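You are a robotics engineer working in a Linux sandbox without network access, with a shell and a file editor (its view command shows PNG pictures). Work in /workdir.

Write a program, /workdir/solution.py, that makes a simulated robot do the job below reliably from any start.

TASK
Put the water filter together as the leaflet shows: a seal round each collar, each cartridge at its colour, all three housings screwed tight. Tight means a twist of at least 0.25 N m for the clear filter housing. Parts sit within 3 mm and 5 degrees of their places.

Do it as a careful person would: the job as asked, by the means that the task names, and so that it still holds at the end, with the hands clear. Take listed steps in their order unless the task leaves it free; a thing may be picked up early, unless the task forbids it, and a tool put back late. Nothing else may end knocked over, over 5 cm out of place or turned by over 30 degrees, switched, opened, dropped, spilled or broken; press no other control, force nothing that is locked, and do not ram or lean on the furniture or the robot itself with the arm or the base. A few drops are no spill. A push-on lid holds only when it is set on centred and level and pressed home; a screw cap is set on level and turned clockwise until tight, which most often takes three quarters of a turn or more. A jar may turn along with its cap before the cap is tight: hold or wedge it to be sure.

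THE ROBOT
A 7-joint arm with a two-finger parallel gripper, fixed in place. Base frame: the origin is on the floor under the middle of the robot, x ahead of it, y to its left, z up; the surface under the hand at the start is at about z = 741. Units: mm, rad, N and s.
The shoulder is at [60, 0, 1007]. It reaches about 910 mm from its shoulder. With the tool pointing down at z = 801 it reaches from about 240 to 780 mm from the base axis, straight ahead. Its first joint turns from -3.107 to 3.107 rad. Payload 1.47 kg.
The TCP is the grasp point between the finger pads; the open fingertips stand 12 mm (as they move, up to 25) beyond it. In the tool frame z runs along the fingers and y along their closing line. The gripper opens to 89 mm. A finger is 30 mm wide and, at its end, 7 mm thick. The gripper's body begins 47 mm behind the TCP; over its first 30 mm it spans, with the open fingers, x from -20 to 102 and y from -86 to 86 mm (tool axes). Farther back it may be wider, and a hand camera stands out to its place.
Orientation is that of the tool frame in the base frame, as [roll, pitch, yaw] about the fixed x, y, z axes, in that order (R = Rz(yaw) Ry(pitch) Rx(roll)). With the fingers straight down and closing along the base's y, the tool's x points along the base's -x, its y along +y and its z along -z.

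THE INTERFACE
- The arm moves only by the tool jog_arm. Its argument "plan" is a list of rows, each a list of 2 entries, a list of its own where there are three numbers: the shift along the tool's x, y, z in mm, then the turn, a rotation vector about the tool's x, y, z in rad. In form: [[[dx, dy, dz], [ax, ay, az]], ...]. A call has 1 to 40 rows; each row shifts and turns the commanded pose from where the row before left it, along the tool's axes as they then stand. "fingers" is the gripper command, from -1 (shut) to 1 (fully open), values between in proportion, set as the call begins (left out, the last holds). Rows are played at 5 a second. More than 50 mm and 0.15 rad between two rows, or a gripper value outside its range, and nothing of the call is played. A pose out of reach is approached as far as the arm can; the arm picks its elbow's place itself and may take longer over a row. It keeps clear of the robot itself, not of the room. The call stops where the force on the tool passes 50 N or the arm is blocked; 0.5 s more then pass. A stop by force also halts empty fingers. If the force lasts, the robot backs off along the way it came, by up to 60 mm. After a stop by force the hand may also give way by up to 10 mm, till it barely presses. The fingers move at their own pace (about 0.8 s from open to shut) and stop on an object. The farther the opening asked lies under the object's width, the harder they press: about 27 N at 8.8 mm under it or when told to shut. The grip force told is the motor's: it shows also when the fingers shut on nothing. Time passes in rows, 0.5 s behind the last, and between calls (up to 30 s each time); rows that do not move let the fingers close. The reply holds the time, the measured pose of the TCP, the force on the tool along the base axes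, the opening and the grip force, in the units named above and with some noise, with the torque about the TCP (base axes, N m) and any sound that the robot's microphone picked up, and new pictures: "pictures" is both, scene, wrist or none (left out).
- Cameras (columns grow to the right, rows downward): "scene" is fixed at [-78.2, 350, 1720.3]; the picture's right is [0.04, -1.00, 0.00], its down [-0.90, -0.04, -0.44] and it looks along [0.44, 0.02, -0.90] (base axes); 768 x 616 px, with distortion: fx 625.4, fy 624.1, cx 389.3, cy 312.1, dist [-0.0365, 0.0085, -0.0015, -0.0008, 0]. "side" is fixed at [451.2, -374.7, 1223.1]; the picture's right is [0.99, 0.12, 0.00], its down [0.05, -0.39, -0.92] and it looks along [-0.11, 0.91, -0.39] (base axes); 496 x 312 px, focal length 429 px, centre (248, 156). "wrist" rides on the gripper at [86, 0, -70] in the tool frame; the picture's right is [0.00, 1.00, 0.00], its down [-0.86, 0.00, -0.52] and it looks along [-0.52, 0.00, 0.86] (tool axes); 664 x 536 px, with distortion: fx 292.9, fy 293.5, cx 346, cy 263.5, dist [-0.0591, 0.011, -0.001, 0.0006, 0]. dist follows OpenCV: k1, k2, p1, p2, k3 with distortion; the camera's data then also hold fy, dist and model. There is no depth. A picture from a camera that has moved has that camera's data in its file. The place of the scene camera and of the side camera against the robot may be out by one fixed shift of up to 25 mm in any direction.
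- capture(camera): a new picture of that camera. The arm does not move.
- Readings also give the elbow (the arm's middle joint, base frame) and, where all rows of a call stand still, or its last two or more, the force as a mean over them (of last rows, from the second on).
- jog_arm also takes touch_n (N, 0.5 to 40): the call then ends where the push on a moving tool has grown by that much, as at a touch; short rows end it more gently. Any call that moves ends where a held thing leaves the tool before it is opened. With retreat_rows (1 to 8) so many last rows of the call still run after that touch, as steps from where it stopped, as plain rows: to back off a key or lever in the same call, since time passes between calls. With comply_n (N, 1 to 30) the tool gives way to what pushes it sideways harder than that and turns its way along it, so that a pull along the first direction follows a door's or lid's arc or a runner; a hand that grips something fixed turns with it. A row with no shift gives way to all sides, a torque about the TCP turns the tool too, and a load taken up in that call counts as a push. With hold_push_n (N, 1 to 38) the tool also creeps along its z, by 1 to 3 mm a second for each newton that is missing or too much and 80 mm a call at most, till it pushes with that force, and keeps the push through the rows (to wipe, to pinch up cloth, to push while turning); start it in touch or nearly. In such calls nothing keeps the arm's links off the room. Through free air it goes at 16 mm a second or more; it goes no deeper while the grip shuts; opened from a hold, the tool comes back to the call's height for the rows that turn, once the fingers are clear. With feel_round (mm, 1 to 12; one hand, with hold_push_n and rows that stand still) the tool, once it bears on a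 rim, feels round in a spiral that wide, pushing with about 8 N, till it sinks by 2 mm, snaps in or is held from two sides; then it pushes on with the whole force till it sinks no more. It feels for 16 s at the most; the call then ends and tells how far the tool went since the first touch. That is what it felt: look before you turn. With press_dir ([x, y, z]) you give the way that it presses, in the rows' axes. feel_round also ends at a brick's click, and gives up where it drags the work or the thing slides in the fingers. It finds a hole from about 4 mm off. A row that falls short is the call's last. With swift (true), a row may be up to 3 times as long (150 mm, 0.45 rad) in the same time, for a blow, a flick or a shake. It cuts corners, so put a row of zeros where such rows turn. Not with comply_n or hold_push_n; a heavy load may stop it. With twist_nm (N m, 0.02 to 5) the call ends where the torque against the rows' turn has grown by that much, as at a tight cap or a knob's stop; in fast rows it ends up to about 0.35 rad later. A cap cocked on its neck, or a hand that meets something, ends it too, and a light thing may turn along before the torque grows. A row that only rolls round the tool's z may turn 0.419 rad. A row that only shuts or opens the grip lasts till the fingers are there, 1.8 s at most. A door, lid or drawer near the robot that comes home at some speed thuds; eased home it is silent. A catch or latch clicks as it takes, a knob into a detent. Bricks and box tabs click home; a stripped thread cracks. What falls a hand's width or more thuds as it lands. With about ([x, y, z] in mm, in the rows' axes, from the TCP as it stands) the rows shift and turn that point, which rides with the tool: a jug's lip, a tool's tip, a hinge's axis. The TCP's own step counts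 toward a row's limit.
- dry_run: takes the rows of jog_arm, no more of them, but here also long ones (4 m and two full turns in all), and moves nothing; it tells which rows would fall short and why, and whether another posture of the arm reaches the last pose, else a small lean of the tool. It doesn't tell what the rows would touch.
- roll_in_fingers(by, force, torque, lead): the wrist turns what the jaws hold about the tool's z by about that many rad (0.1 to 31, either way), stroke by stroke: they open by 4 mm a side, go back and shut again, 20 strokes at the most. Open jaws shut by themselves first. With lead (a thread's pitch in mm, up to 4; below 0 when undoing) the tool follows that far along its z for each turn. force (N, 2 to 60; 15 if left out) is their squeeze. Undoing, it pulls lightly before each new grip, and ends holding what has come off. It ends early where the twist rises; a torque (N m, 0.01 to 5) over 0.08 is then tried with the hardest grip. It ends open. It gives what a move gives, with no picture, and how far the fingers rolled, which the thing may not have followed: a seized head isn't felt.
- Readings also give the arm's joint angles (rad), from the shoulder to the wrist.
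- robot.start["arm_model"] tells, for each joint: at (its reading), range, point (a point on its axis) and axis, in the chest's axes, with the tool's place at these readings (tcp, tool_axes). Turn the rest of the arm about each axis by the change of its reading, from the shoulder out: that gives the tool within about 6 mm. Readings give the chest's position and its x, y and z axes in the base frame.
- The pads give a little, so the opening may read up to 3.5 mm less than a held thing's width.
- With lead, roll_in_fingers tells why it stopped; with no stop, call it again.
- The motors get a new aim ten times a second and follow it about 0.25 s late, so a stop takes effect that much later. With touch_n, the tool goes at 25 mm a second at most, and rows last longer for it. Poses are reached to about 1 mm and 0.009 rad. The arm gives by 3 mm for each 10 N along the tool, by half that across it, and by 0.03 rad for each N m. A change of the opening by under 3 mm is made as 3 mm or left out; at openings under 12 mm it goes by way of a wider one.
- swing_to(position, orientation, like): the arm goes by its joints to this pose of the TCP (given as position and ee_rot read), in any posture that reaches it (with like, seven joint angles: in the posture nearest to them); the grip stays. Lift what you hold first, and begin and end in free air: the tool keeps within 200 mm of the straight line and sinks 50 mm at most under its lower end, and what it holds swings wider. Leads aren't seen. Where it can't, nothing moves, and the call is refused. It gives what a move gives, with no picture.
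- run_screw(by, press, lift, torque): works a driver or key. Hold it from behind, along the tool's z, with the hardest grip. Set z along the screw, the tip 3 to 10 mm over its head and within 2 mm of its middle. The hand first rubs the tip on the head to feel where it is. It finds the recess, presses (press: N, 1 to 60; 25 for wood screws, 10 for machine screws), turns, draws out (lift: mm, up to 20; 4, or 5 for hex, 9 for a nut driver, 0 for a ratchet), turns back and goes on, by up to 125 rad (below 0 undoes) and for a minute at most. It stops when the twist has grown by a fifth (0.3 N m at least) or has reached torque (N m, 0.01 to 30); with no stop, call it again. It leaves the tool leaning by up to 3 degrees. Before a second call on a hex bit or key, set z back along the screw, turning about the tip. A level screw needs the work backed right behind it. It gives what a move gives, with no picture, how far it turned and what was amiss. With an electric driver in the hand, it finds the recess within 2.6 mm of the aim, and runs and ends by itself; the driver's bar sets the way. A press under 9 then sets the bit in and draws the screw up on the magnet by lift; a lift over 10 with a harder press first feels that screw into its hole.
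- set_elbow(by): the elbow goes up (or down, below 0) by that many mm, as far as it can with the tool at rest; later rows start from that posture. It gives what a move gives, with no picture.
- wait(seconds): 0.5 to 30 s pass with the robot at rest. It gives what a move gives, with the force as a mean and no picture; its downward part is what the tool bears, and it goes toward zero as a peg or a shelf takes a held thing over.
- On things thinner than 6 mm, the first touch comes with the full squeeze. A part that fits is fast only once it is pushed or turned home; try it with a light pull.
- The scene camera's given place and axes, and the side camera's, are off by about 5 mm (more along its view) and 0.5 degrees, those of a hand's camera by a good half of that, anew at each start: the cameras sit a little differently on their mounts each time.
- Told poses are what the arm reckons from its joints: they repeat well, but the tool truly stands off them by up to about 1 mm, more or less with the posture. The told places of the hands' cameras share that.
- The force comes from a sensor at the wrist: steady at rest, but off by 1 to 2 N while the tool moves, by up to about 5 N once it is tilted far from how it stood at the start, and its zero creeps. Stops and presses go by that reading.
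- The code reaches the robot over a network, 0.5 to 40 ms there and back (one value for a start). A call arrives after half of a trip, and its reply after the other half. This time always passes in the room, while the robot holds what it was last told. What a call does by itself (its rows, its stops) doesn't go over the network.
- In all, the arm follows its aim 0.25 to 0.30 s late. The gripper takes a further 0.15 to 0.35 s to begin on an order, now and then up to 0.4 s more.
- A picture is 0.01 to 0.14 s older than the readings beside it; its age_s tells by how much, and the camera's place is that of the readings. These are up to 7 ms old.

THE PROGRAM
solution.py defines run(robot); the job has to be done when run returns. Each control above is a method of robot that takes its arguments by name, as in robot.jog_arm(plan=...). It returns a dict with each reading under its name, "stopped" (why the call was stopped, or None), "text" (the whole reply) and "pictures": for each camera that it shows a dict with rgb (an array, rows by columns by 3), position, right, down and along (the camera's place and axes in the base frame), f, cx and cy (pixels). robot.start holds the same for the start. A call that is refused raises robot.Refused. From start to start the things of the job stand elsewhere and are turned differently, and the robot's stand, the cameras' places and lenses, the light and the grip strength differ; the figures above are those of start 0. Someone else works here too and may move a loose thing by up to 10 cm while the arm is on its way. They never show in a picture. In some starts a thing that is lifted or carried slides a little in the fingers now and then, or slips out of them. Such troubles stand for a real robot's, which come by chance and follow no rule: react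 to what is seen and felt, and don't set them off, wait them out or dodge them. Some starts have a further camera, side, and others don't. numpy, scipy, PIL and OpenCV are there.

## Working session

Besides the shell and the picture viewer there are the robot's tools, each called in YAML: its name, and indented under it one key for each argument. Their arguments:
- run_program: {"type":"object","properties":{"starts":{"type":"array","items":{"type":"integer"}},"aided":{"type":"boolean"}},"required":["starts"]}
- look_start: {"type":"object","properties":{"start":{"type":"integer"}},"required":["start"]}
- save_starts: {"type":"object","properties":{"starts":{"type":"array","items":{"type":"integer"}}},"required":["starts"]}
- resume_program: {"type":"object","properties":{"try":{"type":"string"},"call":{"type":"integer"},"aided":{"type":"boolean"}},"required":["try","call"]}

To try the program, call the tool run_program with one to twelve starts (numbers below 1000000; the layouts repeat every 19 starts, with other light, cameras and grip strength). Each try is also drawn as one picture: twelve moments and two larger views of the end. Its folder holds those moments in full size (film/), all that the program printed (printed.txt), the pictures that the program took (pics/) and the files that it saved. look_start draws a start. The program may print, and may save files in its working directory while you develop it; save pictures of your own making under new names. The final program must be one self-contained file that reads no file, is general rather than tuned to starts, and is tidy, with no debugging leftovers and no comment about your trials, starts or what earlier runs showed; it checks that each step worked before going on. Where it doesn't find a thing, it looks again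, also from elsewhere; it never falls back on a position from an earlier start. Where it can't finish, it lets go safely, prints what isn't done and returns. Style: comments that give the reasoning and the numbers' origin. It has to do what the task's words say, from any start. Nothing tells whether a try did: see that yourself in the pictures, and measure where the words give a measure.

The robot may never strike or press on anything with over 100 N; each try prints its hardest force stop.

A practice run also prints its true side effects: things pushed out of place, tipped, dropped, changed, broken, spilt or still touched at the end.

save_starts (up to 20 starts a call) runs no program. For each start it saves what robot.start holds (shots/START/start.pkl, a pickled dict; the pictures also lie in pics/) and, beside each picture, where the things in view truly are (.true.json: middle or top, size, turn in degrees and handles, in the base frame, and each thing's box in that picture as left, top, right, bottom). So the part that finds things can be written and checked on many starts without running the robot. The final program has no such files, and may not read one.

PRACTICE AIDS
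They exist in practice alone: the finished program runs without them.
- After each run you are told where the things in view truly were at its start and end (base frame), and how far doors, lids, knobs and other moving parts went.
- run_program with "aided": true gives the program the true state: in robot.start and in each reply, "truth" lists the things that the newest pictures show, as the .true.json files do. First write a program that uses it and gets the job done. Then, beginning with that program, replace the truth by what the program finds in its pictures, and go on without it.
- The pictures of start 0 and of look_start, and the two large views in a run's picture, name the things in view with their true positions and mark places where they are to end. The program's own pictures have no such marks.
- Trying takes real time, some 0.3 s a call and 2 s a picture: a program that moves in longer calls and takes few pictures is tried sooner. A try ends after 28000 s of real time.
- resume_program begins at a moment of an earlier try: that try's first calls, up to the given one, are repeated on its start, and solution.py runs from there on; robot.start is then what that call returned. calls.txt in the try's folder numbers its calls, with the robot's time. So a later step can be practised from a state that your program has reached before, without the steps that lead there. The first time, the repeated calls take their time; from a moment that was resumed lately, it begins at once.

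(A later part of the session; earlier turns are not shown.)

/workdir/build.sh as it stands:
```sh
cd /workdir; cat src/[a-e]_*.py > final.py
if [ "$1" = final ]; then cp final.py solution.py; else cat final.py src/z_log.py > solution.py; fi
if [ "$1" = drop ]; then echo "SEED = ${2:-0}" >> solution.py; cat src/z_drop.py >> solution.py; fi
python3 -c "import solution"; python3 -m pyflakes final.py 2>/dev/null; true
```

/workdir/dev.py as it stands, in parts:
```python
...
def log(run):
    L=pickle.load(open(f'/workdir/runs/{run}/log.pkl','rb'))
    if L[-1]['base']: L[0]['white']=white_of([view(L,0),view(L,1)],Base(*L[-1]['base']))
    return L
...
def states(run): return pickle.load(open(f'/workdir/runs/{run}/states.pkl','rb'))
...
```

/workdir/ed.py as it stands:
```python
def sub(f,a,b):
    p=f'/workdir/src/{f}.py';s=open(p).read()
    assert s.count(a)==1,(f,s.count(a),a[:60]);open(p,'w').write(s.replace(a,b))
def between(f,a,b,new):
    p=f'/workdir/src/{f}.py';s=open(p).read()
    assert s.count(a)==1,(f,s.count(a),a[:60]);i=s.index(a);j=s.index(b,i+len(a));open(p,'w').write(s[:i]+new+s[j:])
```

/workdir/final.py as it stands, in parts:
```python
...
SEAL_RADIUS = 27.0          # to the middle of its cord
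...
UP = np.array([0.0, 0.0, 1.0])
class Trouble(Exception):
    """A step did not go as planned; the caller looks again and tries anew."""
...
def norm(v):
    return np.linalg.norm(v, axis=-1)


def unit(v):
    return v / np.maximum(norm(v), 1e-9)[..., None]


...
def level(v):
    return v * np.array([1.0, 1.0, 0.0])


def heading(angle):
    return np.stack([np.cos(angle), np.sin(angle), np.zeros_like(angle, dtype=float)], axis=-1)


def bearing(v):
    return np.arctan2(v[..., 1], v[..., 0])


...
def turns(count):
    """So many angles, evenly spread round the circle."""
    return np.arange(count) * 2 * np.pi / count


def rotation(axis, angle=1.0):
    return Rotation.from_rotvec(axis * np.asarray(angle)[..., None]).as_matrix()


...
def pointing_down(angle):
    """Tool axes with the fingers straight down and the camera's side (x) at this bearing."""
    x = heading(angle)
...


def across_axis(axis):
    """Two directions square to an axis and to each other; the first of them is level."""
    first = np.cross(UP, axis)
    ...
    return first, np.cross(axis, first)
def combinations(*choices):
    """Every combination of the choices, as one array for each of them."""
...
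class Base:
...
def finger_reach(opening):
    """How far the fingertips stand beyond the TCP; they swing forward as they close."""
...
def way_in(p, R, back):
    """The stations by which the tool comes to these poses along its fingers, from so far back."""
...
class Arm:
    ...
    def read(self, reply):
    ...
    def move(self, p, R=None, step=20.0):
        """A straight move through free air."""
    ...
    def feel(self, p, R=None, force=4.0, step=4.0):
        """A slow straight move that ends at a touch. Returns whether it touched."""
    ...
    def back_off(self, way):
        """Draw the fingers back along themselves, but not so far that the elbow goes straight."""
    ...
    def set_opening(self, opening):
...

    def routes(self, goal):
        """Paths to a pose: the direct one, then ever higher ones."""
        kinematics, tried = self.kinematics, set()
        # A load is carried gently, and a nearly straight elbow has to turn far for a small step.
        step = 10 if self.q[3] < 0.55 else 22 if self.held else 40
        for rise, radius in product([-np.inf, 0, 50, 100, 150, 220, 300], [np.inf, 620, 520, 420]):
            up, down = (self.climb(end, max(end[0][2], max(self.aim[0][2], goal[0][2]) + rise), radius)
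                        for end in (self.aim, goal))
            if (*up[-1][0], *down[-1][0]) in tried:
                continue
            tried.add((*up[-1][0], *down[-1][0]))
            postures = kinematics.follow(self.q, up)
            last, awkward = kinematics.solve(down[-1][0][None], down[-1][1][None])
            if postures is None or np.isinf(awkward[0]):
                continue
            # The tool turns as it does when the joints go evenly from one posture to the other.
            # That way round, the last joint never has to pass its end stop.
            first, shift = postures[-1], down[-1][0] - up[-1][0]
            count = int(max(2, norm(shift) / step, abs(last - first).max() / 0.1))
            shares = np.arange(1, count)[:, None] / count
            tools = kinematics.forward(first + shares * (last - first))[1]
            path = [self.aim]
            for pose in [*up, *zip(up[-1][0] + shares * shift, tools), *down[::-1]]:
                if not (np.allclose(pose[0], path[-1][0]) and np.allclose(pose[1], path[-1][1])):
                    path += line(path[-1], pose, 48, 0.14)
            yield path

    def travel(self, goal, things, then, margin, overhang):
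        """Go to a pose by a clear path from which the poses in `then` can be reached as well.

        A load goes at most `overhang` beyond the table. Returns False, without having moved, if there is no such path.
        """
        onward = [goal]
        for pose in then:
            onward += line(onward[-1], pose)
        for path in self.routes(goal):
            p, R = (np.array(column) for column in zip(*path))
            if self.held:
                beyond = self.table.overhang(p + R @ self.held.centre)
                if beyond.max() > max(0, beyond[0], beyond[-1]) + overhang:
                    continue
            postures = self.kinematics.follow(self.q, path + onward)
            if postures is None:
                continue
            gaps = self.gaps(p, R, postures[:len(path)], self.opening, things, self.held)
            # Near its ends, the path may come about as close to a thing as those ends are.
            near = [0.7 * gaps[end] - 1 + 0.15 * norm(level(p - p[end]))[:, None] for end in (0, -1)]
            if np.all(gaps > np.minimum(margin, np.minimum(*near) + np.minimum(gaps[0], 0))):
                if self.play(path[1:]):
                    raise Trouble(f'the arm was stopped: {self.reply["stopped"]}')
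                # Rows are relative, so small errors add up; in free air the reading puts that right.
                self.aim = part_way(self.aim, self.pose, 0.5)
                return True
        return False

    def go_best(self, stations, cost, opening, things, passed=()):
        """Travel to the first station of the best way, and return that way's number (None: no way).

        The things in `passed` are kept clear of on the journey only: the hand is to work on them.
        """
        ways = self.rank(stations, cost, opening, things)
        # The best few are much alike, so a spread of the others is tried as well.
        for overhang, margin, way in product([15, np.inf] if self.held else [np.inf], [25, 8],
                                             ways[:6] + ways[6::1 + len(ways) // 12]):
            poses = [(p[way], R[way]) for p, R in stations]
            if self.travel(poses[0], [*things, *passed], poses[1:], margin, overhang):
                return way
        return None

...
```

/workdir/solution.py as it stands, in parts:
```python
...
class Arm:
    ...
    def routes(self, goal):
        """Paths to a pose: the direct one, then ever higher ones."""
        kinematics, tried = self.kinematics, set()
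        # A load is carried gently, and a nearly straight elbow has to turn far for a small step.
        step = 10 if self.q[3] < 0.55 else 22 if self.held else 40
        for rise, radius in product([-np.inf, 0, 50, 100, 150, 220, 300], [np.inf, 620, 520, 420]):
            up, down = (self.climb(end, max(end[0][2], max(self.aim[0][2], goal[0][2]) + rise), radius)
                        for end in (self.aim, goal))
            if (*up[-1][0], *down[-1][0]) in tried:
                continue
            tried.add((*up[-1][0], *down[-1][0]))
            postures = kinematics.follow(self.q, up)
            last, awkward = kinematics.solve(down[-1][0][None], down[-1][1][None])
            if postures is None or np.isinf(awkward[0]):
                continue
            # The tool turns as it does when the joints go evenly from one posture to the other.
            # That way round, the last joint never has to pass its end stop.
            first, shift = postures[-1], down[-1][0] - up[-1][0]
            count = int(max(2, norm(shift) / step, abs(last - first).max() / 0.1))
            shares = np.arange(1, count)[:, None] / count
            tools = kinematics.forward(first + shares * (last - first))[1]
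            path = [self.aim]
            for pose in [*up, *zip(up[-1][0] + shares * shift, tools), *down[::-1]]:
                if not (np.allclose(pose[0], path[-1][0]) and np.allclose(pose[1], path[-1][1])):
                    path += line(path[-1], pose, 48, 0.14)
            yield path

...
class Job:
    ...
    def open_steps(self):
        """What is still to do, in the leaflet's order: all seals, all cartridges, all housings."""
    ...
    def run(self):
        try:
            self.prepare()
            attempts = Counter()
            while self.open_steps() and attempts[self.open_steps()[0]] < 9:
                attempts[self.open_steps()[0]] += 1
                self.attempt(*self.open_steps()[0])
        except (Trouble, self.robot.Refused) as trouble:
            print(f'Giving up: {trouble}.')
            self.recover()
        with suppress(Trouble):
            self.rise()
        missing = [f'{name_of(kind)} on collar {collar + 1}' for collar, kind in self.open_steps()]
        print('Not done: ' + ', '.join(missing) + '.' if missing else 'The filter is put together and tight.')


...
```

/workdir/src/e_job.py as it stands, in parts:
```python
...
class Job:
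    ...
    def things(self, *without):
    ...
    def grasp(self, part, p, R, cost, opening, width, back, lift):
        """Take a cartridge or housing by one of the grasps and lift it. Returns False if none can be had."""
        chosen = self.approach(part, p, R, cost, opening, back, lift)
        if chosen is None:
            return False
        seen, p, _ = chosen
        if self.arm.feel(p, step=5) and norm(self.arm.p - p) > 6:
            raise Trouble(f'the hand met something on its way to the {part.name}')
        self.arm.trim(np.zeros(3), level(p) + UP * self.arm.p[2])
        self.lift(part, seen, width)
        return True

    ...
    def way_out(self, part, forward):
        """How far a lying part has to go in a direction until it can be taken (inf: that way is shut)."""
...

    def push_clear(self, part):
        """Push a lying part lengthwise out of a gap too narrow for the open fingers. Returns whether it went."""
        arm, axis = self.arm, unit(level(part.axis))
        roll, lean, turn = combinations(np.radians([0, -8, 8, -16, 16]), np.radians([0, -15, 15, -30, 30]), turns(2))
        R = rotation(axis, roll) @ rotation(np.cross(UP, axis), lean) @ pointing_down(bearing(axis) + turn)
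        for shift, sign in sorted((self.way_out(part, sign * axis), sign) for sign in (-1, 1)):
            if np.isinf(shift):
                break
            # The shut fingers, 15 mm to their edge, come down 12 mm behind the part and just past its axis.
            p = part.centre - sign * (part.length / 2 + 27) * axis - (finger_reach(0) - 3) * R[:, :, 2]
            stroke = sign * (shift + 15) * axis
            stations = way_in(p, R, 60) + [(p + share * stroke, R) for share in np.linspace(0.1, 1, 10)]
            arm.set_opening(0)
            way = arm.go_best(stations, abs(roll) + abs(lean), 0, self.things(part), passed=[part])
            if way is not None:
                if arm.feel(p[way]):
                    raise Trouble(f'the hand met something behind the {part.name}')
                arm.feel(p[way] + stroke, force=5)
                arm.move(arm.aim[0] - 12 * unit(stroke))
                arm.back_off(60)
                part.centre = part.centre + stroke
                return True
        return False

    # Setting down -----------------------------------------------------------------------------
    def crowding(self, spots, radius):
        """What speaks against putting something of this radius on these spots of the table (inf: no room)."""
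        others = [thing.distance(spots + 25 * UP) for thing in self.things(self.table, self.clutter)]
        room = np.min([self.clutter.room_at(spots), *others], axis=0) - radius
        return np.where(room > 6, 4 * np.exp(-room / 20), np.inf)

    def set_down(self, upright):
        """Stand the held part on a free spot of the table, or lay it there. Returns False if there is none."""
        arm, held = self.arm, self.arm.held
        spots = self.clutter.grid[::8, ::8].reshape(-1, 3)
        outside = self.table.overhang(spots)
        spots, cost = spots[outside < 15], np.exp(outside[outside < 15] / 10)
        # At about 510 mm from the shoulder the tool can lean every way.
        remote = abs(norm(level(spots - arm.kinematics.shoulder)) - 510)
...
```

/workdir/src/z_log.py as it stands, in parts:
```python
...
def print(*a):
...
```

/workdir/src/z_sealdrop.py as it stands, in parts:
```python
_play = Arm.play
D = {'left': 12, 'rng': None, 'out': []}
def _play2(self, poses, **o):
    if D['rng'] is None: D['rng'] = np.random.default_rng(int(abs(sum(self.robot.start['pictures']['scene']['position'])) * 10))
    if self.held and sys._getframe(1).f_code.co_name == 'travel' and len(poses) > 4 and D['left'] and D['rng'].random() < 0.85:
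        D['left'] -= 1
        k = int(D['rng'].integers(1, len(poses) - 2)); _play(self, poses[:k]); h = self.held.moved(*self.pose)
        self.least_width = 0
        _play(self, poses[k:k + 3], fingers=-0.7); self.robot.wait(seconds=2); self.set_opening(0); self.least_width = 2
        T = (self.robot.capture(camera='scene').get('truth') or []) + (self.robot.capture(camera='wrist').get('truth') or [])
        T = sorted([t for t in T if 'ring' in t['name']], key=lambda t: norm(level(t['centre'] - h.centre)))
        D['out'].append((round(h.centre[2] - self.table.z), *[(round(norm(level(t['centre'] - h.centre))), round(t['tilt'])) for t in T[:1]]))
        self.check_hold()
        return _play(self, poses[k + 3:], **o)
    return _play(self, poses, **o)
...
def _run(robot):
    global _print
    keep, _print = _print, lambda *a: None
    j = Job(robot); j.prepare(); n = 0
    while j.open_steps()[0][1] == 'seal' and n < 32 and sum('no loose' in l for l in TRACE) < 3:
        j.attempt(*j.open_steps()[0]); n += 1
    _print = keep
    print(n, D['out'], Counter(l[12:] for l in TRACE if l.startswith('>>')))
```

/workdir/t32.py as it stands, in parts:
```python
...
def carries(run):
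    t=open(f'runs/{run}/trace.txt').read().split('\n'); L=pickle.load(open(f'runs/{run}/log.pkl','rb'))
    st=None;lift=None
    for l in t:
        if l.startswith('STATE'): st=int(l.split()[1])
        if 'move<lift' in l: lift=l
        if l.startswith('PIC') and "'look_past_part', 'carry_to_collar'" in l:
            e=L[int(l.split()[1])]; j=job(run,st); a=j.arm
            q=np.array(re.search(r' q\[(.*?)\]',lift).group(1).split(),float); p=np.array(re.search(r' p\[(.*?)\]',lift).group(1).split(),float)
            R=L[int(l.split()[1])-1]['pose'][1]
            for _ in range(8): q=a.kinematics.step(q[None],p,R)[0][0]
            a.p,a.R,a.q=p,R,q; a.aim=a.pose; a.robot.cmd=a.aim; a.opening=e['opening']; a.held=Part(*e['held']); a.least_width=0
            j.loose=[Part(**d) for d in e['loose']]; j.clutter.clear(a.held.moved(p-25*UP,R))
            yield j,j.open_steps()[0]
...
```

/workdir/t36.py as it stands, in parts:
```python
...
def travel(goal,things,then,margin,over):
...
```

```bash
cd /workdir && python3 - <<'E'
from ed import *
sub('b_arm', '''"""Paths to a pose: the direct one, then ever higher ones."""''','''"""Paths to a pose: the direct one, then ever higher ones, and last those that climb only part way."""''')
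sub('b_arm', '''[-np.inf, 0, 50, 100, 150, 220, 300]''','''[-np.inf, 0, 50, 100, 150, 220, 300, -70, -140]''')
sub('e_job', '''attempts[self.open_steps()[0]] < 9''','''attempts[self.open_steps()[0]] < 14''')
E
python3 t34.py 047_start24 9 047_start24 11 | grep -v finite; sed -i "s/k = int(D\['rng'\].integers(1, len(poses) - 2))/k = int(D['rng'].integers(0, max(1, len(poses) - 3)))/; s/len(poses) > 4/len(poses) > 2/; s/'left': 12/'left': 10/" src/z_sealdrop.py; sed -i "s/Counter(l\[12:\]/Counter(l[-34:-10]/" src/z_sealdrop.py; bash build.sh; cat src/z_sealdrop.py >> solution.py; python3 -c "import solution"
```

```text
047_start24 9 [ -4.83 -59.21  28.74] 68
 tip [ -5.92 -47.17  49.61] y [ 0.04 -0.53 -0.85] z [-0.01  0.85 -0.53] 1.2
047_start24 11 [ -4.46 -59.28  28.  ] 68
 tip [ -5.6  -47.23  48.86] y [ 0.05 -0.53 -0.85] z [-0.    0.85 -0.53] 1.2
```

run_program:
  starts: [27,29,30,31]
  aided: true

```text
start 27: the program ran to its end; ended at 642 s after 416 calls; force stops 0; side effects: none; picture: runs/049_start27/film.png
truly, at the start (base frame, mm): water filter base middle [563.0, 421.0, 804.0], turned -48.0 degrees; red seal ring middle [412.0, 373.0, 755.0], turned -69.0 degrees; white filter cartridge middle [705.0, 162.0, 796.0], turned 147.0 degrees; red seal ring middle [443.0, 294.0, 755.0], turned -69.0 degrees; black filter cartridge middle [697.0, 44.0, 796.0], turned 75.0 degrees; red seal ring middle [474.0, 215.0, 755.0], turned -69.0 degrees; orange filter cartridge middle [651.0, 113.0, 796.0], turned 135.0 degrees; clear filter housing middle [265.0, 397.0, 770.0], turned 22.0 degrees; clear filter housing middle [320.0, 569.0, 770.0], turned 145.0 degrees; clear filter housing middle [550.0, 666.0, 770.0], turned -163.0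 degrees; seal rest middle [443.0, 294.0, 747.0], turned -69.0 degrees
truly, at the end (base frame, mm): water filter base middle [563.0, 421.0, 804.0], turned -48.0 degrees; red seal ring middle [464.0, 444.0, 769.0], turned -63.0 degrees; white filter cartridge middle [705.0, 162.0, 796.0], turned 147.0 degrees; red seal ring middle [446.0, 297.0, 755.0], turned -70.0 degrees; black filter cartridge middle [697.0, 44.0, 796.0], turned 75.0 degrees; red seal ring middle [474.0, 217.0, 755.0], turned -69.0 degrees; orange filter cartridge middle [651.0, 113.0, 796.0], turned 135.0 degrees; clear filter housing middle [265.0, 397.0, 770.0], turned 22.0 degrees; clear filter housing middle [320.0, 569.0, 770.0], turned 145.0 degrees; clear filter housing middle [550.0, 666.0, 770.0], turned -163.0 degrees; seal rest middle [445.0, 297.0, 747.0], turned -69.0 degrees; clear sweets lid middle [209.0, 729.0, 782.0], turned -50.0 degrees; water filter leaflet middle [792.0, 439.0, 874.0], turned -50.0 degrees
[150] 32 [(60, (9, 0)), (72, (4, 13)), (61, (35, 71))] Counter({'1, seal: the seal is out': 27, ', seal: the seal left th': 3, '0.0 mm on the seal, not ': 1, '4.8 mm on the seal, not ': 1})
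[150] twists []

start 29: the program ran to its end; ended at 591 s after 363 calls; force stops 0; side effects: none; picture: runs/049_start29/film.png
truly, at the start (base frame, mm): water filter base middle [518.0, 431.0, 793.0], turned 141.0 degrees; red seal ring middle [293.0, 326.0, 744.0], turned -15.0 degrees; white filter cartridge middle [702.0, 274.0, 785.0], turned -139.0 degrees; red seal ring middle [375.0, 305.0, 744.0], turned -15.0 degrees; black filter cartridge middle [537.0, 175.0, 785.0], turned -49.0 degrees; red seal ring middle [457.0, 283.0, 744.0], turned -15.0 degrees; orange filter cartridge middle [606.0, 229.0, 785.0], turned -156.0 degrees; clear filter housing middle [165.0, 486.0, 759.0], turned -126.0 degrees; clear filter housing middle [247.0, 426.0, 759.0], turned 62.0 degrees; clear filter housing middle [261.0, 639.0, 759.0], turned -94.0 degrees; clear sweets lid middle [43.0, 648.0, 771.0], turned -30.0 degrees; seal rest middle [375.0, 305.0, 736.0], turned -15.0 degrees
truly, at the end (base frame, mm): water filter base middle [518.0, 431.0, 793.0], turned 141.0 degrees; red seal ring middle [469.0, 471.0, 770.0], turned -30.0 degrees; white filter cartridge middle [702.0, 274.0, 785.0], turned -139.0 degrees; red seal ring middle [535.0, 417.0, 770.0], turned -139.0 degrees; black filter cartridge middle [537.0, 175.0, 785.0], turned -49.0 degrees; red seal ring middle [602.0, 365.0, 770.0], turned -23.0 degrees; orange filter cartridge middle [606.0, 229.0, 785.0], turned -156.0 degrees; clear filter housing middle [165.0, 486.0, 759.0], turned -126.0 degrees; clear filter housing middle [247.0, 426.0, 759.0], turned 62.0 degrees; clear filter housing middle [261.0, 639.0, 759.0], turned -94.0 degrees; seal rest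 middle [375.0, 305.0, 736.0], turned -15.0 degrees; water filter leaflet middle [608.0, 641.0, 863.0], turned -30.0 degrees
[89] 13 [(80, (20, 0)), (64, (30, 14)), (59, (22, 0)), (95, (25, 47)), (146, (38, 22))] Counter({', seal: the seal left th': 5, 'ar 3: the seal does not ': 4, '0.0 mm on the seal, not ': 1, 'ar 2: the seal does not ': 1})
[89] twists []

start 30: the program ran to its end; ended at 455 s after 291 calls; force stops 0; side effects: none; picture: runs/049_start30/film.png
truly, at the start (base frame, mm): water filter base middle [606.0, 293.0, 802.0], turned 139.0 degrees; red seal ring middle [430.0, 292.0, 753.0], turned -58.0 degrees; white filter cartridge middle [710.0, 54.0, 794.0], turned -143.0 degrees; red seal ring middle [475.0, 220.0, 753.0], turned -58.0 degrees; black filter cartridge middle [606.0, -4.0, 794.0], turned 125.0 degrees; red seal ring middle [520.0, 148.0, 753.0], turned -58.0 degrees; orange filter cartridge middle [771.0, 129.0, 794.0], turned 120.0 degrees; clear filter housing middle [318.0, 407.0, 768.0], turned -28.0 degrees; clear filter housing middle [400.0, 501.0, 768.0], turned -35.0 degrees; clear filter housing middle [456.0, 592.0, 768.0], turned -48.0 degrees; seal rest middle [475.0, 220.0, 745.0], turned -58.0 degrees
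truly, at the end (base frame, mm): water filter base middle [606.0, 293.0, 802.0], turned 139.0 degrees; red seal ring middle [624.0, 279.0, 779.0], turned -84.0 degrees; white filter cartridge middle [710.0, 54.0, 794.0], turned -143.0 degrees; red seal ring middle [559.0, 334.0, 779.0], turned -4.0 degrees; black filter cartridge middle [606.0, -4.0, 794.0], turned 125.0 degrees; red seal ring middle [687.0, 221.0, 779.0], turned -61.0 degrees; orange filter cartridge middle [771.0, 129.0, 794.0], turned 120.0 degrees; clear filter housing middle [318.0, 407.0, 768.0], turned -28.0 degrees; clear filter housing middle [400.0, 501.0, 768.0], turned -35.0 degrees; clear filter housing middle [456.0, 592.0, 768.0], turned -48.0 degrees; seal rest middle [474.0, 219.0, 745.0], turned -58.0 degrees; water filter leaflet middle [747.0, 438.0, 871.0], turned -46.0 degrees; clear sweets lid middle [226.0, 623.0, 780.0], turned -47.0 degrees
[75] 9 [(95,), (95, (20, 0)), (60, (26, 0)), (94, (7, 22))] Counter({', seal: the seal left th': 4, '0.0 mm on the seal, not ': 2, 'ar 2: the seal does not ': 1, '0 true (array([0.8, 0. ,': 1})
[75] twists []

start 31: the program ran to its end; ended at 589 s after 391 calls; force stops 0; side effects: none; picture: runs/049_start31/film.png
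truly, at the start (base frame, mm): water filter base middle [472.0, 483.0, 804.0], turned -54.0 degrees; red seal ring middle [378.0, 352.0, 755.0], turned -51.0 degrees; white filter cartridge middle [671.0, 332.0, 796.0], turned -87.0 degrees; red seal ring middle [431.0, 286.0, 755.0], turned -51.0 degrees; black filter cartridge middle [657.0, 241.0, 796.0], turned 79.0 degrees; red seal ring middle [485.0, 220.0, 755.0], turned -51.0 degrees; orange filter cartridge middle [772.0, 403.0, 796.0], turned 10.0 degrees; clear filter housing middle [157.0, 569.0, 770.0], turned 130.0 degrees; clear filter housing middle [236.0, 649.0, 770.0], turned 135.0 degrees; clear filter housing middle [287.0, 753.0, 770.0], turned 152.0 degrees; seal rest middle [431.0, 286.0, 747.0], turned -51.0 degrees
truly, at the end (base frame, mm): water filter base middle [472.0, 483.0, 804.0], turned -54.0 degrees; red seal ring middle [409.0, 571.0, 781.0], turned -25.0 degrees; white filter cartridge middle [671.0, 332.0, 796.0], turned -87.0 degrees; red seal ring middle [449.0, 415.0, 769.0], turned -50.0 degrees; black filter cartridge middle [657.0, 241.0, 796.0], turned 79.0 degrees; red seal ring middle [485.0, 220.0, 755.0], turned -51.0 degrees; orange filter cartridge middle [772.0, 403.0, 796.0], turned 10.0 degrees; clear filter housing middle [157.0, 569.0, 770.0], turned 130.0 degrees; clear filter housing middle [236.0, 649.0, 770.0], turned 135.0 degrees; clear filter housing middle [287.0, 753.0, 770.0], turned 152.0 degrees; water filter leaflet middle [602.0, 660.0, 874.0], turned -38.0 degrees; seal rest middle [431.0, 286.0, 747.0], turned -51.0 degrees
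[149] 32 [(72, (29, 0)), (76, (35, 71))] Counter({'2, seal: the seal is out': 29, ', seal: the seal left th': 2})
[149] twists []
```

```bash
cd /workdir && python3 - <<'E'
from ed import *
s=open('src/e_job.py').read()
a=s.index('    def push_clear(self, part):'); b=s.index('    # Setting down ---')
s=s[:a]+'''    def push_clear(self, part):
        """Push a lying part lengthwise out of a gap too narrow for the open fingers. Returns whether it went."""
        axis = unit(level(part.axis))
        for shift, sign in sorted((self.way_out(part, sign * axis), sign) for sign in (-1, 1)):
            # The shut fingers, 15 mm to their edge, come down 12 mm behind the part and just past its axis.
            tip = part.centre - sign * (part.length / 2 + 27) * axis - 3 * UP
            if np.isfinite(shift) and self.push(part, tip, bearing(axis), sign * (shift + 15) * axis):
                return True
        return False

    def tip_over(self, seal):
        """Push the top of a leaning seal away from its prop, so that it falls flat. Returns whether it could."""
        away = unit(level(seal.axis))
        top = seal.centre + SEAL_RADIUS * across_axis(seal.axis)[1]
        # The shut fingers, 7 mm to their backs, come down 4 mm behind its cord.
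        return self.push(seal, top - 13 * away - 7 * UP, bearing(away) + np.pi / 2,
                         (2 * SEAL_RADIUS * np.cos(seal.tilt) + 20) * away)

    def push(self, part, tip, angle, stroke):
        """Push a part with the shut fingers' tip from a point, their width at a bearing. Returns whether it could."""
        arm, wide = self.arm, heading(angle)
        roll, lean, turn = combinations(np.radians([0, -8, 8, -16, 16]), np.radians([0, -15, 15, -30, 30]), turns(2))
        R = rotation(wide, roll) @ rotation(np.cross(UP, wide), lean) @ pointing_down(angle + turn)
        p = tip - finger_reach(0) * R[:, :, 2]
        stations = way_in(p, R, 60) + [(p + share * stroke, R) for share in np.linspace(0.1, 1, 10)]
        arm.set_opening(0)
        way = arm.go_best(stations, abs(roll) + abs(lean), 0, self.things(part), passed=[part])
        if way is None:
            return False
        if arm.feel(p[way]):
            raise Trouble(f'the hand met something behind the {part.name}')
        arm.feel(p[way] + stroke, force=5)
        arm.move(arm.aim[0] - 12 * unit(stroke))
        arm.back_off(60)
        part.centre = part.centre + stroke
        return True

'''+s[b:]
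open('src/e_job.py','w').write(s)
sub('e_job', '''        if chosen is None:
            raise Trouble('the seal is out of reach')
''','''        if chosen is None:
            tipped = seal.tilt > np.radians(50) and self.tip_over(seal)
            raise Trouble('the seal had to be laid flat first' if tipped else 'the seal is out of reach')
''')
E
cat > t37.py <<'E'
from dev import *
import re
for run in sys.argv[1:]:
    L=log(run); b=Base(*L[-1]['base']); t=open(f'runs/{run}/trace.txt').read().split('\n')
    for i,l in enumerate(t):
        if l.startswith('!!') and 'shut to' in l:
            n=next(int(x.split()[1]) for x in t[:i][::-1] if x.startswith('PIC')); e=L[n]
            p=np.array(re.search(r' p\[(.*?)\]',t[i-1]).group(1).split(),float); R=e['pose'][1]
            T=min((t for t in e['truth'] if 'ring' in t['name']),key=lambda t:norm(t['centre']-p))
            print(run,n,l[25:29],((T['centre']-b.centre)@b.axes).round(),round(T['tilt']),'tip',((p+26*R[:,2]-b.centre)@b.axes).round(1),'y',(R[:,1]@b.axes).round(1),'z',(R[:,2]@b.axes).round(1),'touch' if 'move<pick' in t[i-2] else '')
E
python3 t37.py 049_start27 049_start29 049_start30; python3 -c "
from dev import *
print(across_axis(unit(np.array([0,-.9,.3]))))
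for r in ('049_start27','049_start31'): print([(i,s[0],s[1]) for i,s in enumerate(states(r)) if 'reach' in str(s[0])][:1])"; python3 mkres.py 049_start31 5 "work(j, (1, 'seal'), 5)"
```

```text
049_start27 27 0.0  [-62. -94.  10.] 13 tip [ -67.5 -117.3   14.8] y [-0.2 -1.   0. ] z [ 0. -0. -1.] touch
049_start27 32 4.8  [-61. -86.   9.] 13 tip [ -77.5 -101.9   11.9] y [0.8 0.6 0. ] z [ 0.  0. -1.] touch
049_start29 33 0.0  [ 41. 138.   8.] 14 tip [ 27.1 158.5  12.2] y [-0.5  0.9 -0. ] z [ 0. -0. -1.] touch
(array([ 1.,  0., -0.]), array([0.  , 0.32, 0.95]))
[(11, ('the seal is out of reach',), 266.8)]
[(6, ('the seal is out of reach',), 207.1)]
123 202.7 s jog_arm
124 202.7 s capture
((1, 'seal'), 202.7)Traceback (most recent call last):
  File "/workdir/t37.py", line 9, in <module>
    T=min((t for t in e['truth'] if 'ring' in t['name']),key=lambda t:norm(t['centre']-p))
ValueError: min() iterable argument is empty
```

resume_program:
  try: "049_start31"
  call: 124
  aided: true

```text
start 31: the program ran to its end; ended at 311 s after 63 calls; force stops 0; side effects: none; picture: runs/050_start31/film.png
truly, at the start (base frame, mm): water filter base middle [472.0, 483.0, 804.0], turned -54.0 degrees; red seal ring middle [378.0, 352.0, 755.0], turned -51.0 degrees; white filter cartridge middle [671.0, 332.0, 796.0], turned -87.0 degrees; red seal ring middle [431.0, 286.0, 755.0], turned -51.0 degrees; black filter cartridge middle [657.0, 241.0, 796.0], turned 79.0 degrees; red seal ring middle [485.0, 220.0, 755.0], turned -51.0 degrees; orange filter cartridge middle [772.0, 403.0, 796.0], turned 10.0 degrees; clear filter housing middle [157.0, 569.0, 770.0], turned 130.0 degrees; clear filter housing middle [236.0, 649.0, 770.0],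 turned 135.0 degrees; clear filter housing middle [287.0, 753.0, 770.0], turned 152.0 degrees; seal rest middle [431.0, 286.0, 747.0], turned -51.0 degrees
truly, at the end (base frame, mm): water filter base middle [472.0, 483.0, 804.0], turned -54.0 degrees; red seal ring middle [409.0, 571.0, 781.0], turned -25.0 degrees; white filter cartridge middle [671.0, 332.0, 796.0], turned -87.0 degrees; red seal ring middle [459.0, 500.0, 781.0], turned -57.0 degrees; black filter cartridge middle [657.0, 241.0, 796.0], turned 79.0 degrees; red seal ring middle [485.0, 220.0, 755.0], turned -51.0 degrees; orange filter cartridge middle [772.0, 403.0, 796.0], turned 10.0 degrees; clear filter housing middle [157.0, 569.0, 770.0], turned 130.0 degrees; clear filter housing middle [236.0, 649.0, 770.0], turned 135.0 degrees; clear filter housing middle [287.0, 753.0, 770.0], turned 152.0 degrees; seal rest middle [431.0, 286.0, 747.0], turned -51.0 degrees; water filter leaflet middle [602.0, 660.0, 874.0], turned -38.0 degrees
[2] Collar 2, seal: the seal had to be laid flat first.
[9] Collar 2, seal: the hand met something on its way to the seal.
[17] twists []
```

```bash
cd /workdir && rm -rf src_bak7; cp -r src src_bak7; bash build.sh; cat src/z_sealdrop.py >> solution.py; python3 -c "import solution"
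```

```text
(no output)
```

run_program:
  starts: [27,32,34,35,36]
  aided: true

```text
start 27: the program ran to its end; ended at 895 s after 548 calls; force stops 0; side effects: none; picture: runs/051_start27/film.png
truly, at the start (base frame, mm): water filter base middle [563.0, 421.0, 804.0], turned -48.0 degrees; red seal ring middle [412.0, 373.0, 755.0], turned -69.0 degrees; white filter cartridge middle [705.0, 162.0, 796.0], turned 147.0 degrees; red seal ring middle [443.0, 294.0, 755.0], turned -69.0 degrees; black filter cartridge middle [697.0, 44.0, 796.0], turned 75.0 degrees; red seal ring middle [474.0, 215.0, 755.0], turned -69.0 degrees; orange filter cartridge middle [651.0, 113.0, 796.0], turned 135.0 degrees; clear filter housing middle [265.0, 397.0, 770.0], turned 22.0 degrees; clear filter housing middle [320.0, 569.0, 770.0], turned 145.0 degrees; clear filter housing middle [550.0, 666.0, 770.0], turned -163.0 degrees; seal rest middle [443.0, 294.0, 747.0], turned -69.0 degrees
truly, at the end (base frame, mm): water filter base middle [563.0, 421.0, 804.0], turned -48.0 degrees; red seal ring middle [491.0, 500.0, 781.0], turned -164.0 degrees; white filter cartridge middle [705.0, 162.0, 796.0], turned 147.0 degrees; red seal ring middle [605.0, 374.0, 781.0], turned 18.0 degrees; black filter cartridge middle [697.0, 44.0, 796.0], turned 75.0 degrees; red seal ring middle [548.0, 438.0, 781.0], turned -56.0 degrees; orange filter cartridge middle [651.0, 113.0, 796.0], turned 135.0 degrees; clear filter housing middle [265.0, 397.0, 770.0], turned 22.0 degrees; clear filter housing middle [320.0, 569.0, 770.0], turned 145.0 degrees; clear filter housing middle [550.0, 666.0, 770.0], turned -163.0 degrees; seal rest middle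 [443.0, 294.0, 747.0], turned -69.0 degrees; water filter leaflet middle [792.0, 439.0, 874.0], turned -50.0 degrees
[124] 21 [(60, (16, 0)), (78, (24, 47)), (90, (12, 27)), (72, (35, 167)), (67, (37, 0)), (77, (24, 180)), (60, (37, 116)), (70, (6, 107)), (60, (17, 0)), (68,)] Counter({', seal: the seal left th': 10, '0.0 mm on the seal, not ': 4, '3.6 mm on the seal, not ': 2, 'he seal had to be laid f': 1, ' something on its way to': 1})
[124] twists []

start 32: the program ran to its end; ended at 815 s after 486 calls; force stops 0; side effects: none; picture: runs/051_start32/film.png
truly, at the start (base frame, mm): water filter base middle [575.0, 322.0, 799.0], turned -44.0 degrees; red seal ring middle [378.0, 334.0, 750.0], turned -51.0 degrees; white filter cartridge middle [583.0, 107.0, 791.0], turned 119.0 degrees; red seal ring middle [431.0, 268.0, 750.0], turned -51.0 degrees; black filter cartridge middle [684.0, 91.0, 791.0], turned 151.0 degrees; red seal ring middle [484.0, 201.0, 750.0], turned -51.0 degrees; orange filter cartridge middle [682.0, 355.0, 791.0], turned -140.0 degrees; clear filter housing middle [228.0, 395.0, 765.0], turned 167.0 degrees; clear filter housing middle [323.0, 500.0, 765.0], turned -37.0 degrees; clear filter housing middle [512.0, 690.0, 765.0], turned 19.0 degrees; seal rest middle [431.0, 268.0, 742.0], turned -51.0 degrees; water filter leaflet middle [731.0, 493.0, 869.0], turned -44.0 degrees
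truly, at the end (base frame, mm): water filter base middle [575.0, 322.0, 799.0], turned -44.0 degrees; red seal ring middle [560.0, 338.0, 776.0], turned -53.0 degrees; white filter cartridge middle [583.0, 107.0, 791.0], turned 119.0 degrees; red seal ring middle [498.0, 398.0, 776.0], turned -54.0 degrees; black filter cartridge middle [684.0, 91.0, 791.0], turned 151.0 degrees; red seal ring middle [619.0, 278.0, 776.0], turned 103.0 degrees; orange filter cartridge middle [682.0, 355.0, 791.0], turned -140.0 degrees; clear filter housing middle [228.0, 395.0, 765.0], turned 167.0 degrees; clear filter housing middle [323.0, 500.0, 765.0], turned -37.0 degrees; clear filter housing middle [512.0, 690.0, 765.0], turned 19.0 degrees; seal rest middle [433.0, 269.0, 742.0], turned -51.0 degrees; water filter leaflet middle [731.0, 493.0, 869.0], turned -44.0 degrees
[117] 19 [(85, (30, 165)), (86, (43, 15)), (74, (7, 18)), (95, (19, 23)), (74, (10, 14)), (95, (8, 21)), (95, (24, 45)), (59, (26, 46))] Counter({', seal: the seal left th': 8, 'ar 2: the seal does not ': 2, 'rue (array([-0.1,  0.2, ': 1, '4.4 mm on the seal, not ': 1, '5.5 mm on the seal, not ': 1, '0.0 mm on the seal, not ': 1, '3.3 mm on the seal, not ': 1, 'the seal is not where it': 1, ' something on its way to': 1, 'ar 3: the seal does not ': 1})
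[117] twists []

start 34: the program ran to its end; ended at 631 s after 356 calls; force stops 0; side effects: wf seal2 on the floor; picture: runs/051_start34/film.png
truly, at the start (base frame, mm): water filter base middle [533.0, 431.0, 797.0], turned -38.0 degrees; red seal ring middle [290.0, 333.0, 748.0], turned -35.0 degrees; white filter cartridge middle [506.0, 283.0, 789.0], turned -39.0 degrees; red seal ring middle [359.0, 284.0, 748.0], turned -35.0 degrees; black filter cartridge middle [555.0, 154.0, 789.0], turned -157.0 degrees; red seal ring middle [429.0, 236.0, 748.0], turned -35.0 degrees; orange filter cartridge middle [726.0, 299.0, 789.0], turned -31.0 degrees; clear filter housing middle [172.0, 496.0, 763.0], turned 42.0 degrees; clear filter housing middle [239.0, 437.0, 763.0], turned 43.0 degrees; clear filter housing middle [299.0, 603.0, 763.0], turned 178.0 degrees
truly, at the end (base frame, mm): water filter base middle [533.0, 431.0, 797.0], turned -38.0 degrees; red seal ring middle [450.0, 498.0, 774.0], turned -35.0 degrees; white filter cartridge middle [506.0, 283.0, 789.0], turned -39.0 degrees; red seal ring middle [516.0, 446.0, 774.0], turned 26.0 degrees; black filter cartridge middle [555.0, 154.0, 789.0], turned -157.0 degrees; red seal ring middle [-112.0, -631.0, -4.0], turned -163.0 degrees; orange filter cartridge middle [726.0, 299.0, 789.0], turned -31.0 degrees; clear filter housing middle [172.0, 496.0, 763.0], turned 42.0 degrees; clear filter housing middle [239.0, 437.0, 763.0], turned 43.0 degrees; clear filter housing middle [299.0, 603.0, 763.0], turned 178.0 degrees; water filter leaflet middle [633.0, 582.0, 867.0], turned -41.0 degrees; seal rest middle [359.0, 284.0, 740.0], turned -35.0 degrees
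[102] 11 [(79, (18, 0)), (77, (35, 0)), (94, (29, 53)), (59, (8, 56)), (87, (10, 23)), (82, (4, 22)), (145, (227, 0))] Counter({', seal: the seal left th': 7, 'seal: no loose seal is t': 2, 'ar 2: the seal does not ': 1})
[102] twists []

start 35: the program ran to its end; ended at 1014 s after 626 calls; force stops 0; side effects: none; picture: runs/051_start35/film.png
truly, at the start (base frame, mm): water filter base middle [497.0, 469.0, 799.0], turned -30.0 degrees; red seal ring middle [344.0, 406.0, 750.0], turned -46.0 degrees; white filter cartridge middle [711.0, 241.0, 791.0], turned 98.0 degrees; red seal ring middle [403.0, 345.0, 750.0], turned -46.0 degrees; black filter cartridge middle [562.0, 232.0, 791.0], turned -146.0 degrees; red seal ring middle [462.0, 284.0, 750.0], turned -46.0 degrees; orange filter cartridge middle [761.0, 309.0, 791.0], turned -58.0 degrees; clear filter housing middle [221.0, 464.0, 765.0], turned -86.0 degrees; clear filter housing middle [224.0, 622.0, 765.0], turned -70.0 degrees; clear filter housing middle [321.0, 695.0, 765.0], turned -122.0 degrees; clear sweets lid middle [77.0, 706.0, 777.0], turned -36.0 degrees
truly, at the end (base frame, mm): water filter base middle [499.0, 472.0, 799.0], turned -30.0 degrees; red seal ring middle [406.0, 526.0, 776.0], turned -37.0 degrees; white filter cartridge middle [711.0, 241.0, 791.0], turned 98.0 degrees; red seal ring middle [554.0, 442.0, 776.0], turned -81.0 degrees; black filter cartridge middle [562.0, 232.0, 791.0], turned -146.0 degrees; red seal ring middle [480.0, 484.0, 776.0], turned 134.0 degrees; orange filter cartridge middle [761.0, 309.0, 791.0], turned -58.0 degrees; clear filter housing middle [221.0, 464.0, 765.0], turned -86.0 degrees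; clear filter housing middle [224.0, 622.0, 765.0], turned -70.0 degrees; clear filter housing middle [321.0, 695.0, 765.0], turned -122.0 degrees; water filter leaflet middle [669.0, 580.0, 869.0], turned -38.0 degrees; seal rest middle [402.0, 344.0, 742.0], turned -46.0 degrees
[156] 23 [(95, (7, 23)), (72, (52, 76)), (72, (12, 112)), (64, (5, 0)), (75, (37, 38)), (68, (18, 0)), (74, (29, 0)), (73, (39, 180)), (68, (21, 111)), (83, (47, 22))] Counter({', seal: the seal left th': 10, 'and met something behind': 2, '0.0 mm on the seal, not ': 2, 'ar 2: the seal does not ': 2, '>> The filter base has b': 2, 'ar 3: the seal does not ': 2, 'ar 1: the seal does not ': 1, 'he seal had to be laid f': 1, '(array([-10. ,  -7.3, -1': 1, ' something on its way to': 1})
[156] twists []

start 36: the program ran to its end; ended at 417 s after 256 calls; force stops 0; side effects: none; picture: runs/051_start36/film.png
truly, at the start (base frame, mm): water filter base middle [487.0, -125.0, 794.0], turned -89.0 degrees; red seal ring middle [328.0, -58.0, 745.0], turned -78.0 degrees; white filter cartridge middle [391.0, -376.0, 786.0], turned -15.0 degrees; red seal ring middle [345.0, -141.0, 745.0], turned -78.0 degrees; black filter cartridge middle [307.0, -328.0, 786.0], turned 59.0 degrees; red seal ring middle [363.0, -224.0, 745.0], turned -78.0 degrees; orange filter cartridge middle [515.0, -388.0, 786.0], turned 175.0 degrees; clear filter housing middle [345.0, 221.0, 760.0], turned 73.0 degrees; clear filter housing middle [487.0, 185.0, 760.0], turned 104.0 degrees; clear filter housing middle [591.0, 190.0, 801.0], turned -105.0 degrees; seal rest middle [345.0, -141.0, 737.0], turned -78.0 degrees
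truly, at the end (base frame, mm): water filter base middle [487.0, -125.0, 794.0], turned -89.0 degrees; red seal ring middle [486.0, -18.0, 771.0], turned -72.0 degrees; white filter cartridge middle [391.0, -376.0, 786.0], turned -15.0 degrees; red seal ring middle [486.0, -103.0, 771.0], turned -63.0 degrees; black filter cartridge middle [307.0, -328.0, 786.0], turned 59.0 degrees; red seal ring middle [488.0, -188.0, 771.0], turned 0.0 degrees; orange filter cartridge middle [515.0, -388.0, 786.0], turned 175.0 degrees; clear filter housing middle [345.0, 221.0, 760.0], turned 73.0 degrees; clear filter housing middle [487.0, 185.0, 760.0], turned 104.0 degrees; clear filter housing middle [591.0, 190.0, 801.0], turned -105.0 degrees; seal rest middle [346.0, -141.0, 737.0], turned -78.0 degrees; water filter leaflet middle [736.0, -28.0, 864.0], turned -95.0 degrees
[60] 8 [(90, (33, 23)), (60, (15, 0)), (85, (4, 26)), (94, (17, 23)), (83, (12, 22))] Counter({', seal: the seal left th': 5, 'ar 3: the seal does not ': 1})
[60] twists []
```

```bash
cd /workdir && python3 - <<'E'
from ed import *
sub('b_arm', '''    def routes(self, goal):
        """Paths to a pose: the direct one, then ever higher ones, and last those that climb only part way."""
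''','''    def routes(self, goal, rises):
        """Paths to a pose that go so far over the higher of their ends (-inf: the direct one)."""
''')
sub('b_arm', '''product([-np.inf, 0, 50, 100, 150, 220, 300, -70, -140], [np.inf''','''product(rises, [np.inf''')
sub('b_arm', '''def travel(self, goal, things, then, margin, overhang):''','''def travel(self, goal, things, then, rises, margin, overhang):''')
sub('b_arm', '''self.routes(goal):''','''self.routes(goal, rises):''')
sub('b_arm', '''        # The best few are much alike, so a spread of the others is tried as well.
        for overhang, margin, way in product([15, np.inf] if self.held else [np.inf], [25, 8],
                                             ways[:6] + ways[6::1 + len(ways) // 12]):
            poses = [(p[way], R[way]) for p, R in stations]
            if self.travel(poses[0], [*things, *passed], poses[1:], margin, overhang):
''','''        rises = [-np.inf, 0, 50, 100, 150, 220, 300, -70, -140]
        demands = [(rises, margin, np.inf) for margin in (25, 8)]
        if self.held:   # it may slip, so it is kept low and over the table where that can be done
            demands = [(rises[:2], 25, 15), (rises[:2], 15, 15), (rises, 25, 15), (rises, 8, 15), *demands]
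        # The best few ways are much alike, so a spread of the others is tried as well.
        for demand, way in product(demands, ways[:6] + ways[6::1 + len(ways) // 12]):
            poses = [(p[way], R[way]) for p, R in stations]
            if self.travel(poses[0], [*things, *passed], poses[1:], *demand):
''')
E
sed -i "s/            R=L\[int(l.split()\[1\])-1\]\['pose'\]\[1\]/&\n            if e['held'][0]=='seal' and run<'047': p=p+21*UP/" t32.py; time python3 t32.py $(ls runs | grep -E '^04[34]') | cut -c10-
```

```text
100 s:93/11 s:93/10 s:93/6 w:113/23 b:113/18 o:163/20 h:170/17 h:220/21 h:220/26
101 s:93/12 s:93/8 s:193/19 w:113/15 b:113/22 o:113/40 h:170/22 h:170/21 h:170/15
102 s:93/11 s:93/10 s:93/15 w:113/18 w:113/2 w:113/2 b:113/20 o:163/24 h:170/31 h:170/14 h:170/32
103 s:93/8 s:93/9 s:93/11 w:113/22 b:163/28 o:113/19 h:170/14 h:170/27 h:170/28
104 s:93/11 s:93/11 s:93/13 w:163/24 b:113/14 o:163/20 h:183/25 h:170/33 h:170/40
105 s:93/7 s:93/9 s:93/31 w:113/10 b:113/10 o:163/33 h:170/21 h:170/23 h:170/15
106 s:93/11 s:93/7 s:193/17 w:113/11 b:113/16 o:213/32 h:170/26 h:170/24 h:170/15
107 s:93/10 s:93/9 s:93/17 w:113/42 b:163/23 o:113/48 h:170/16 h:170/19 h:170/24
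108 s:93/8 s:93/9 s:93/7 w:113/17 b:113/16 o:113/18 h:175/31 h:170/31 h:170/37
109 s:93/13 s:93/14 s:93/8 w:163/29 b:113/16 o:163/16 h:170/12 h:170/28 h:170/33
110 s:93/11 s:93/11 s:143/16 w:113/14 b:113/17 o:113/26 h:170/13 h:170/26 h:170/28
111 s:93/9 s:93/11 s:93/8 w:113/10 b:113/15 o:113/27 h:170/14 h:170/31 h:170/14
112 s:93/9 s:93/13 s:93/8 w:113/20 b:113/17 o:163/18 h:170/16 h:220/22 h:220/23
113 s:93/10 s:93/10 s:93/10 w:113/23 b:113/15 o:163/32 h:170/15 h:170/21 h:170/36
114 s:93/11 s:93/7 s:93/16 w:113/11 b:113/24 o:113/44 h:170/14 h:170/33 h:170/40
115 s:93/11 s:93/10
116 s:93/7 s:93/12 s:144/16 w:113/20 b:113/13 o:213/47 h:170/34 h:170/28 h:170/37
117 s:93/6 s:93/9 s:93/6 w:113/21 b:113/16 o:114/29 h:170/14 h:170/24 h:170/26
real	3m13.602s
user	3m12.390s
sys	0m1.052s
```

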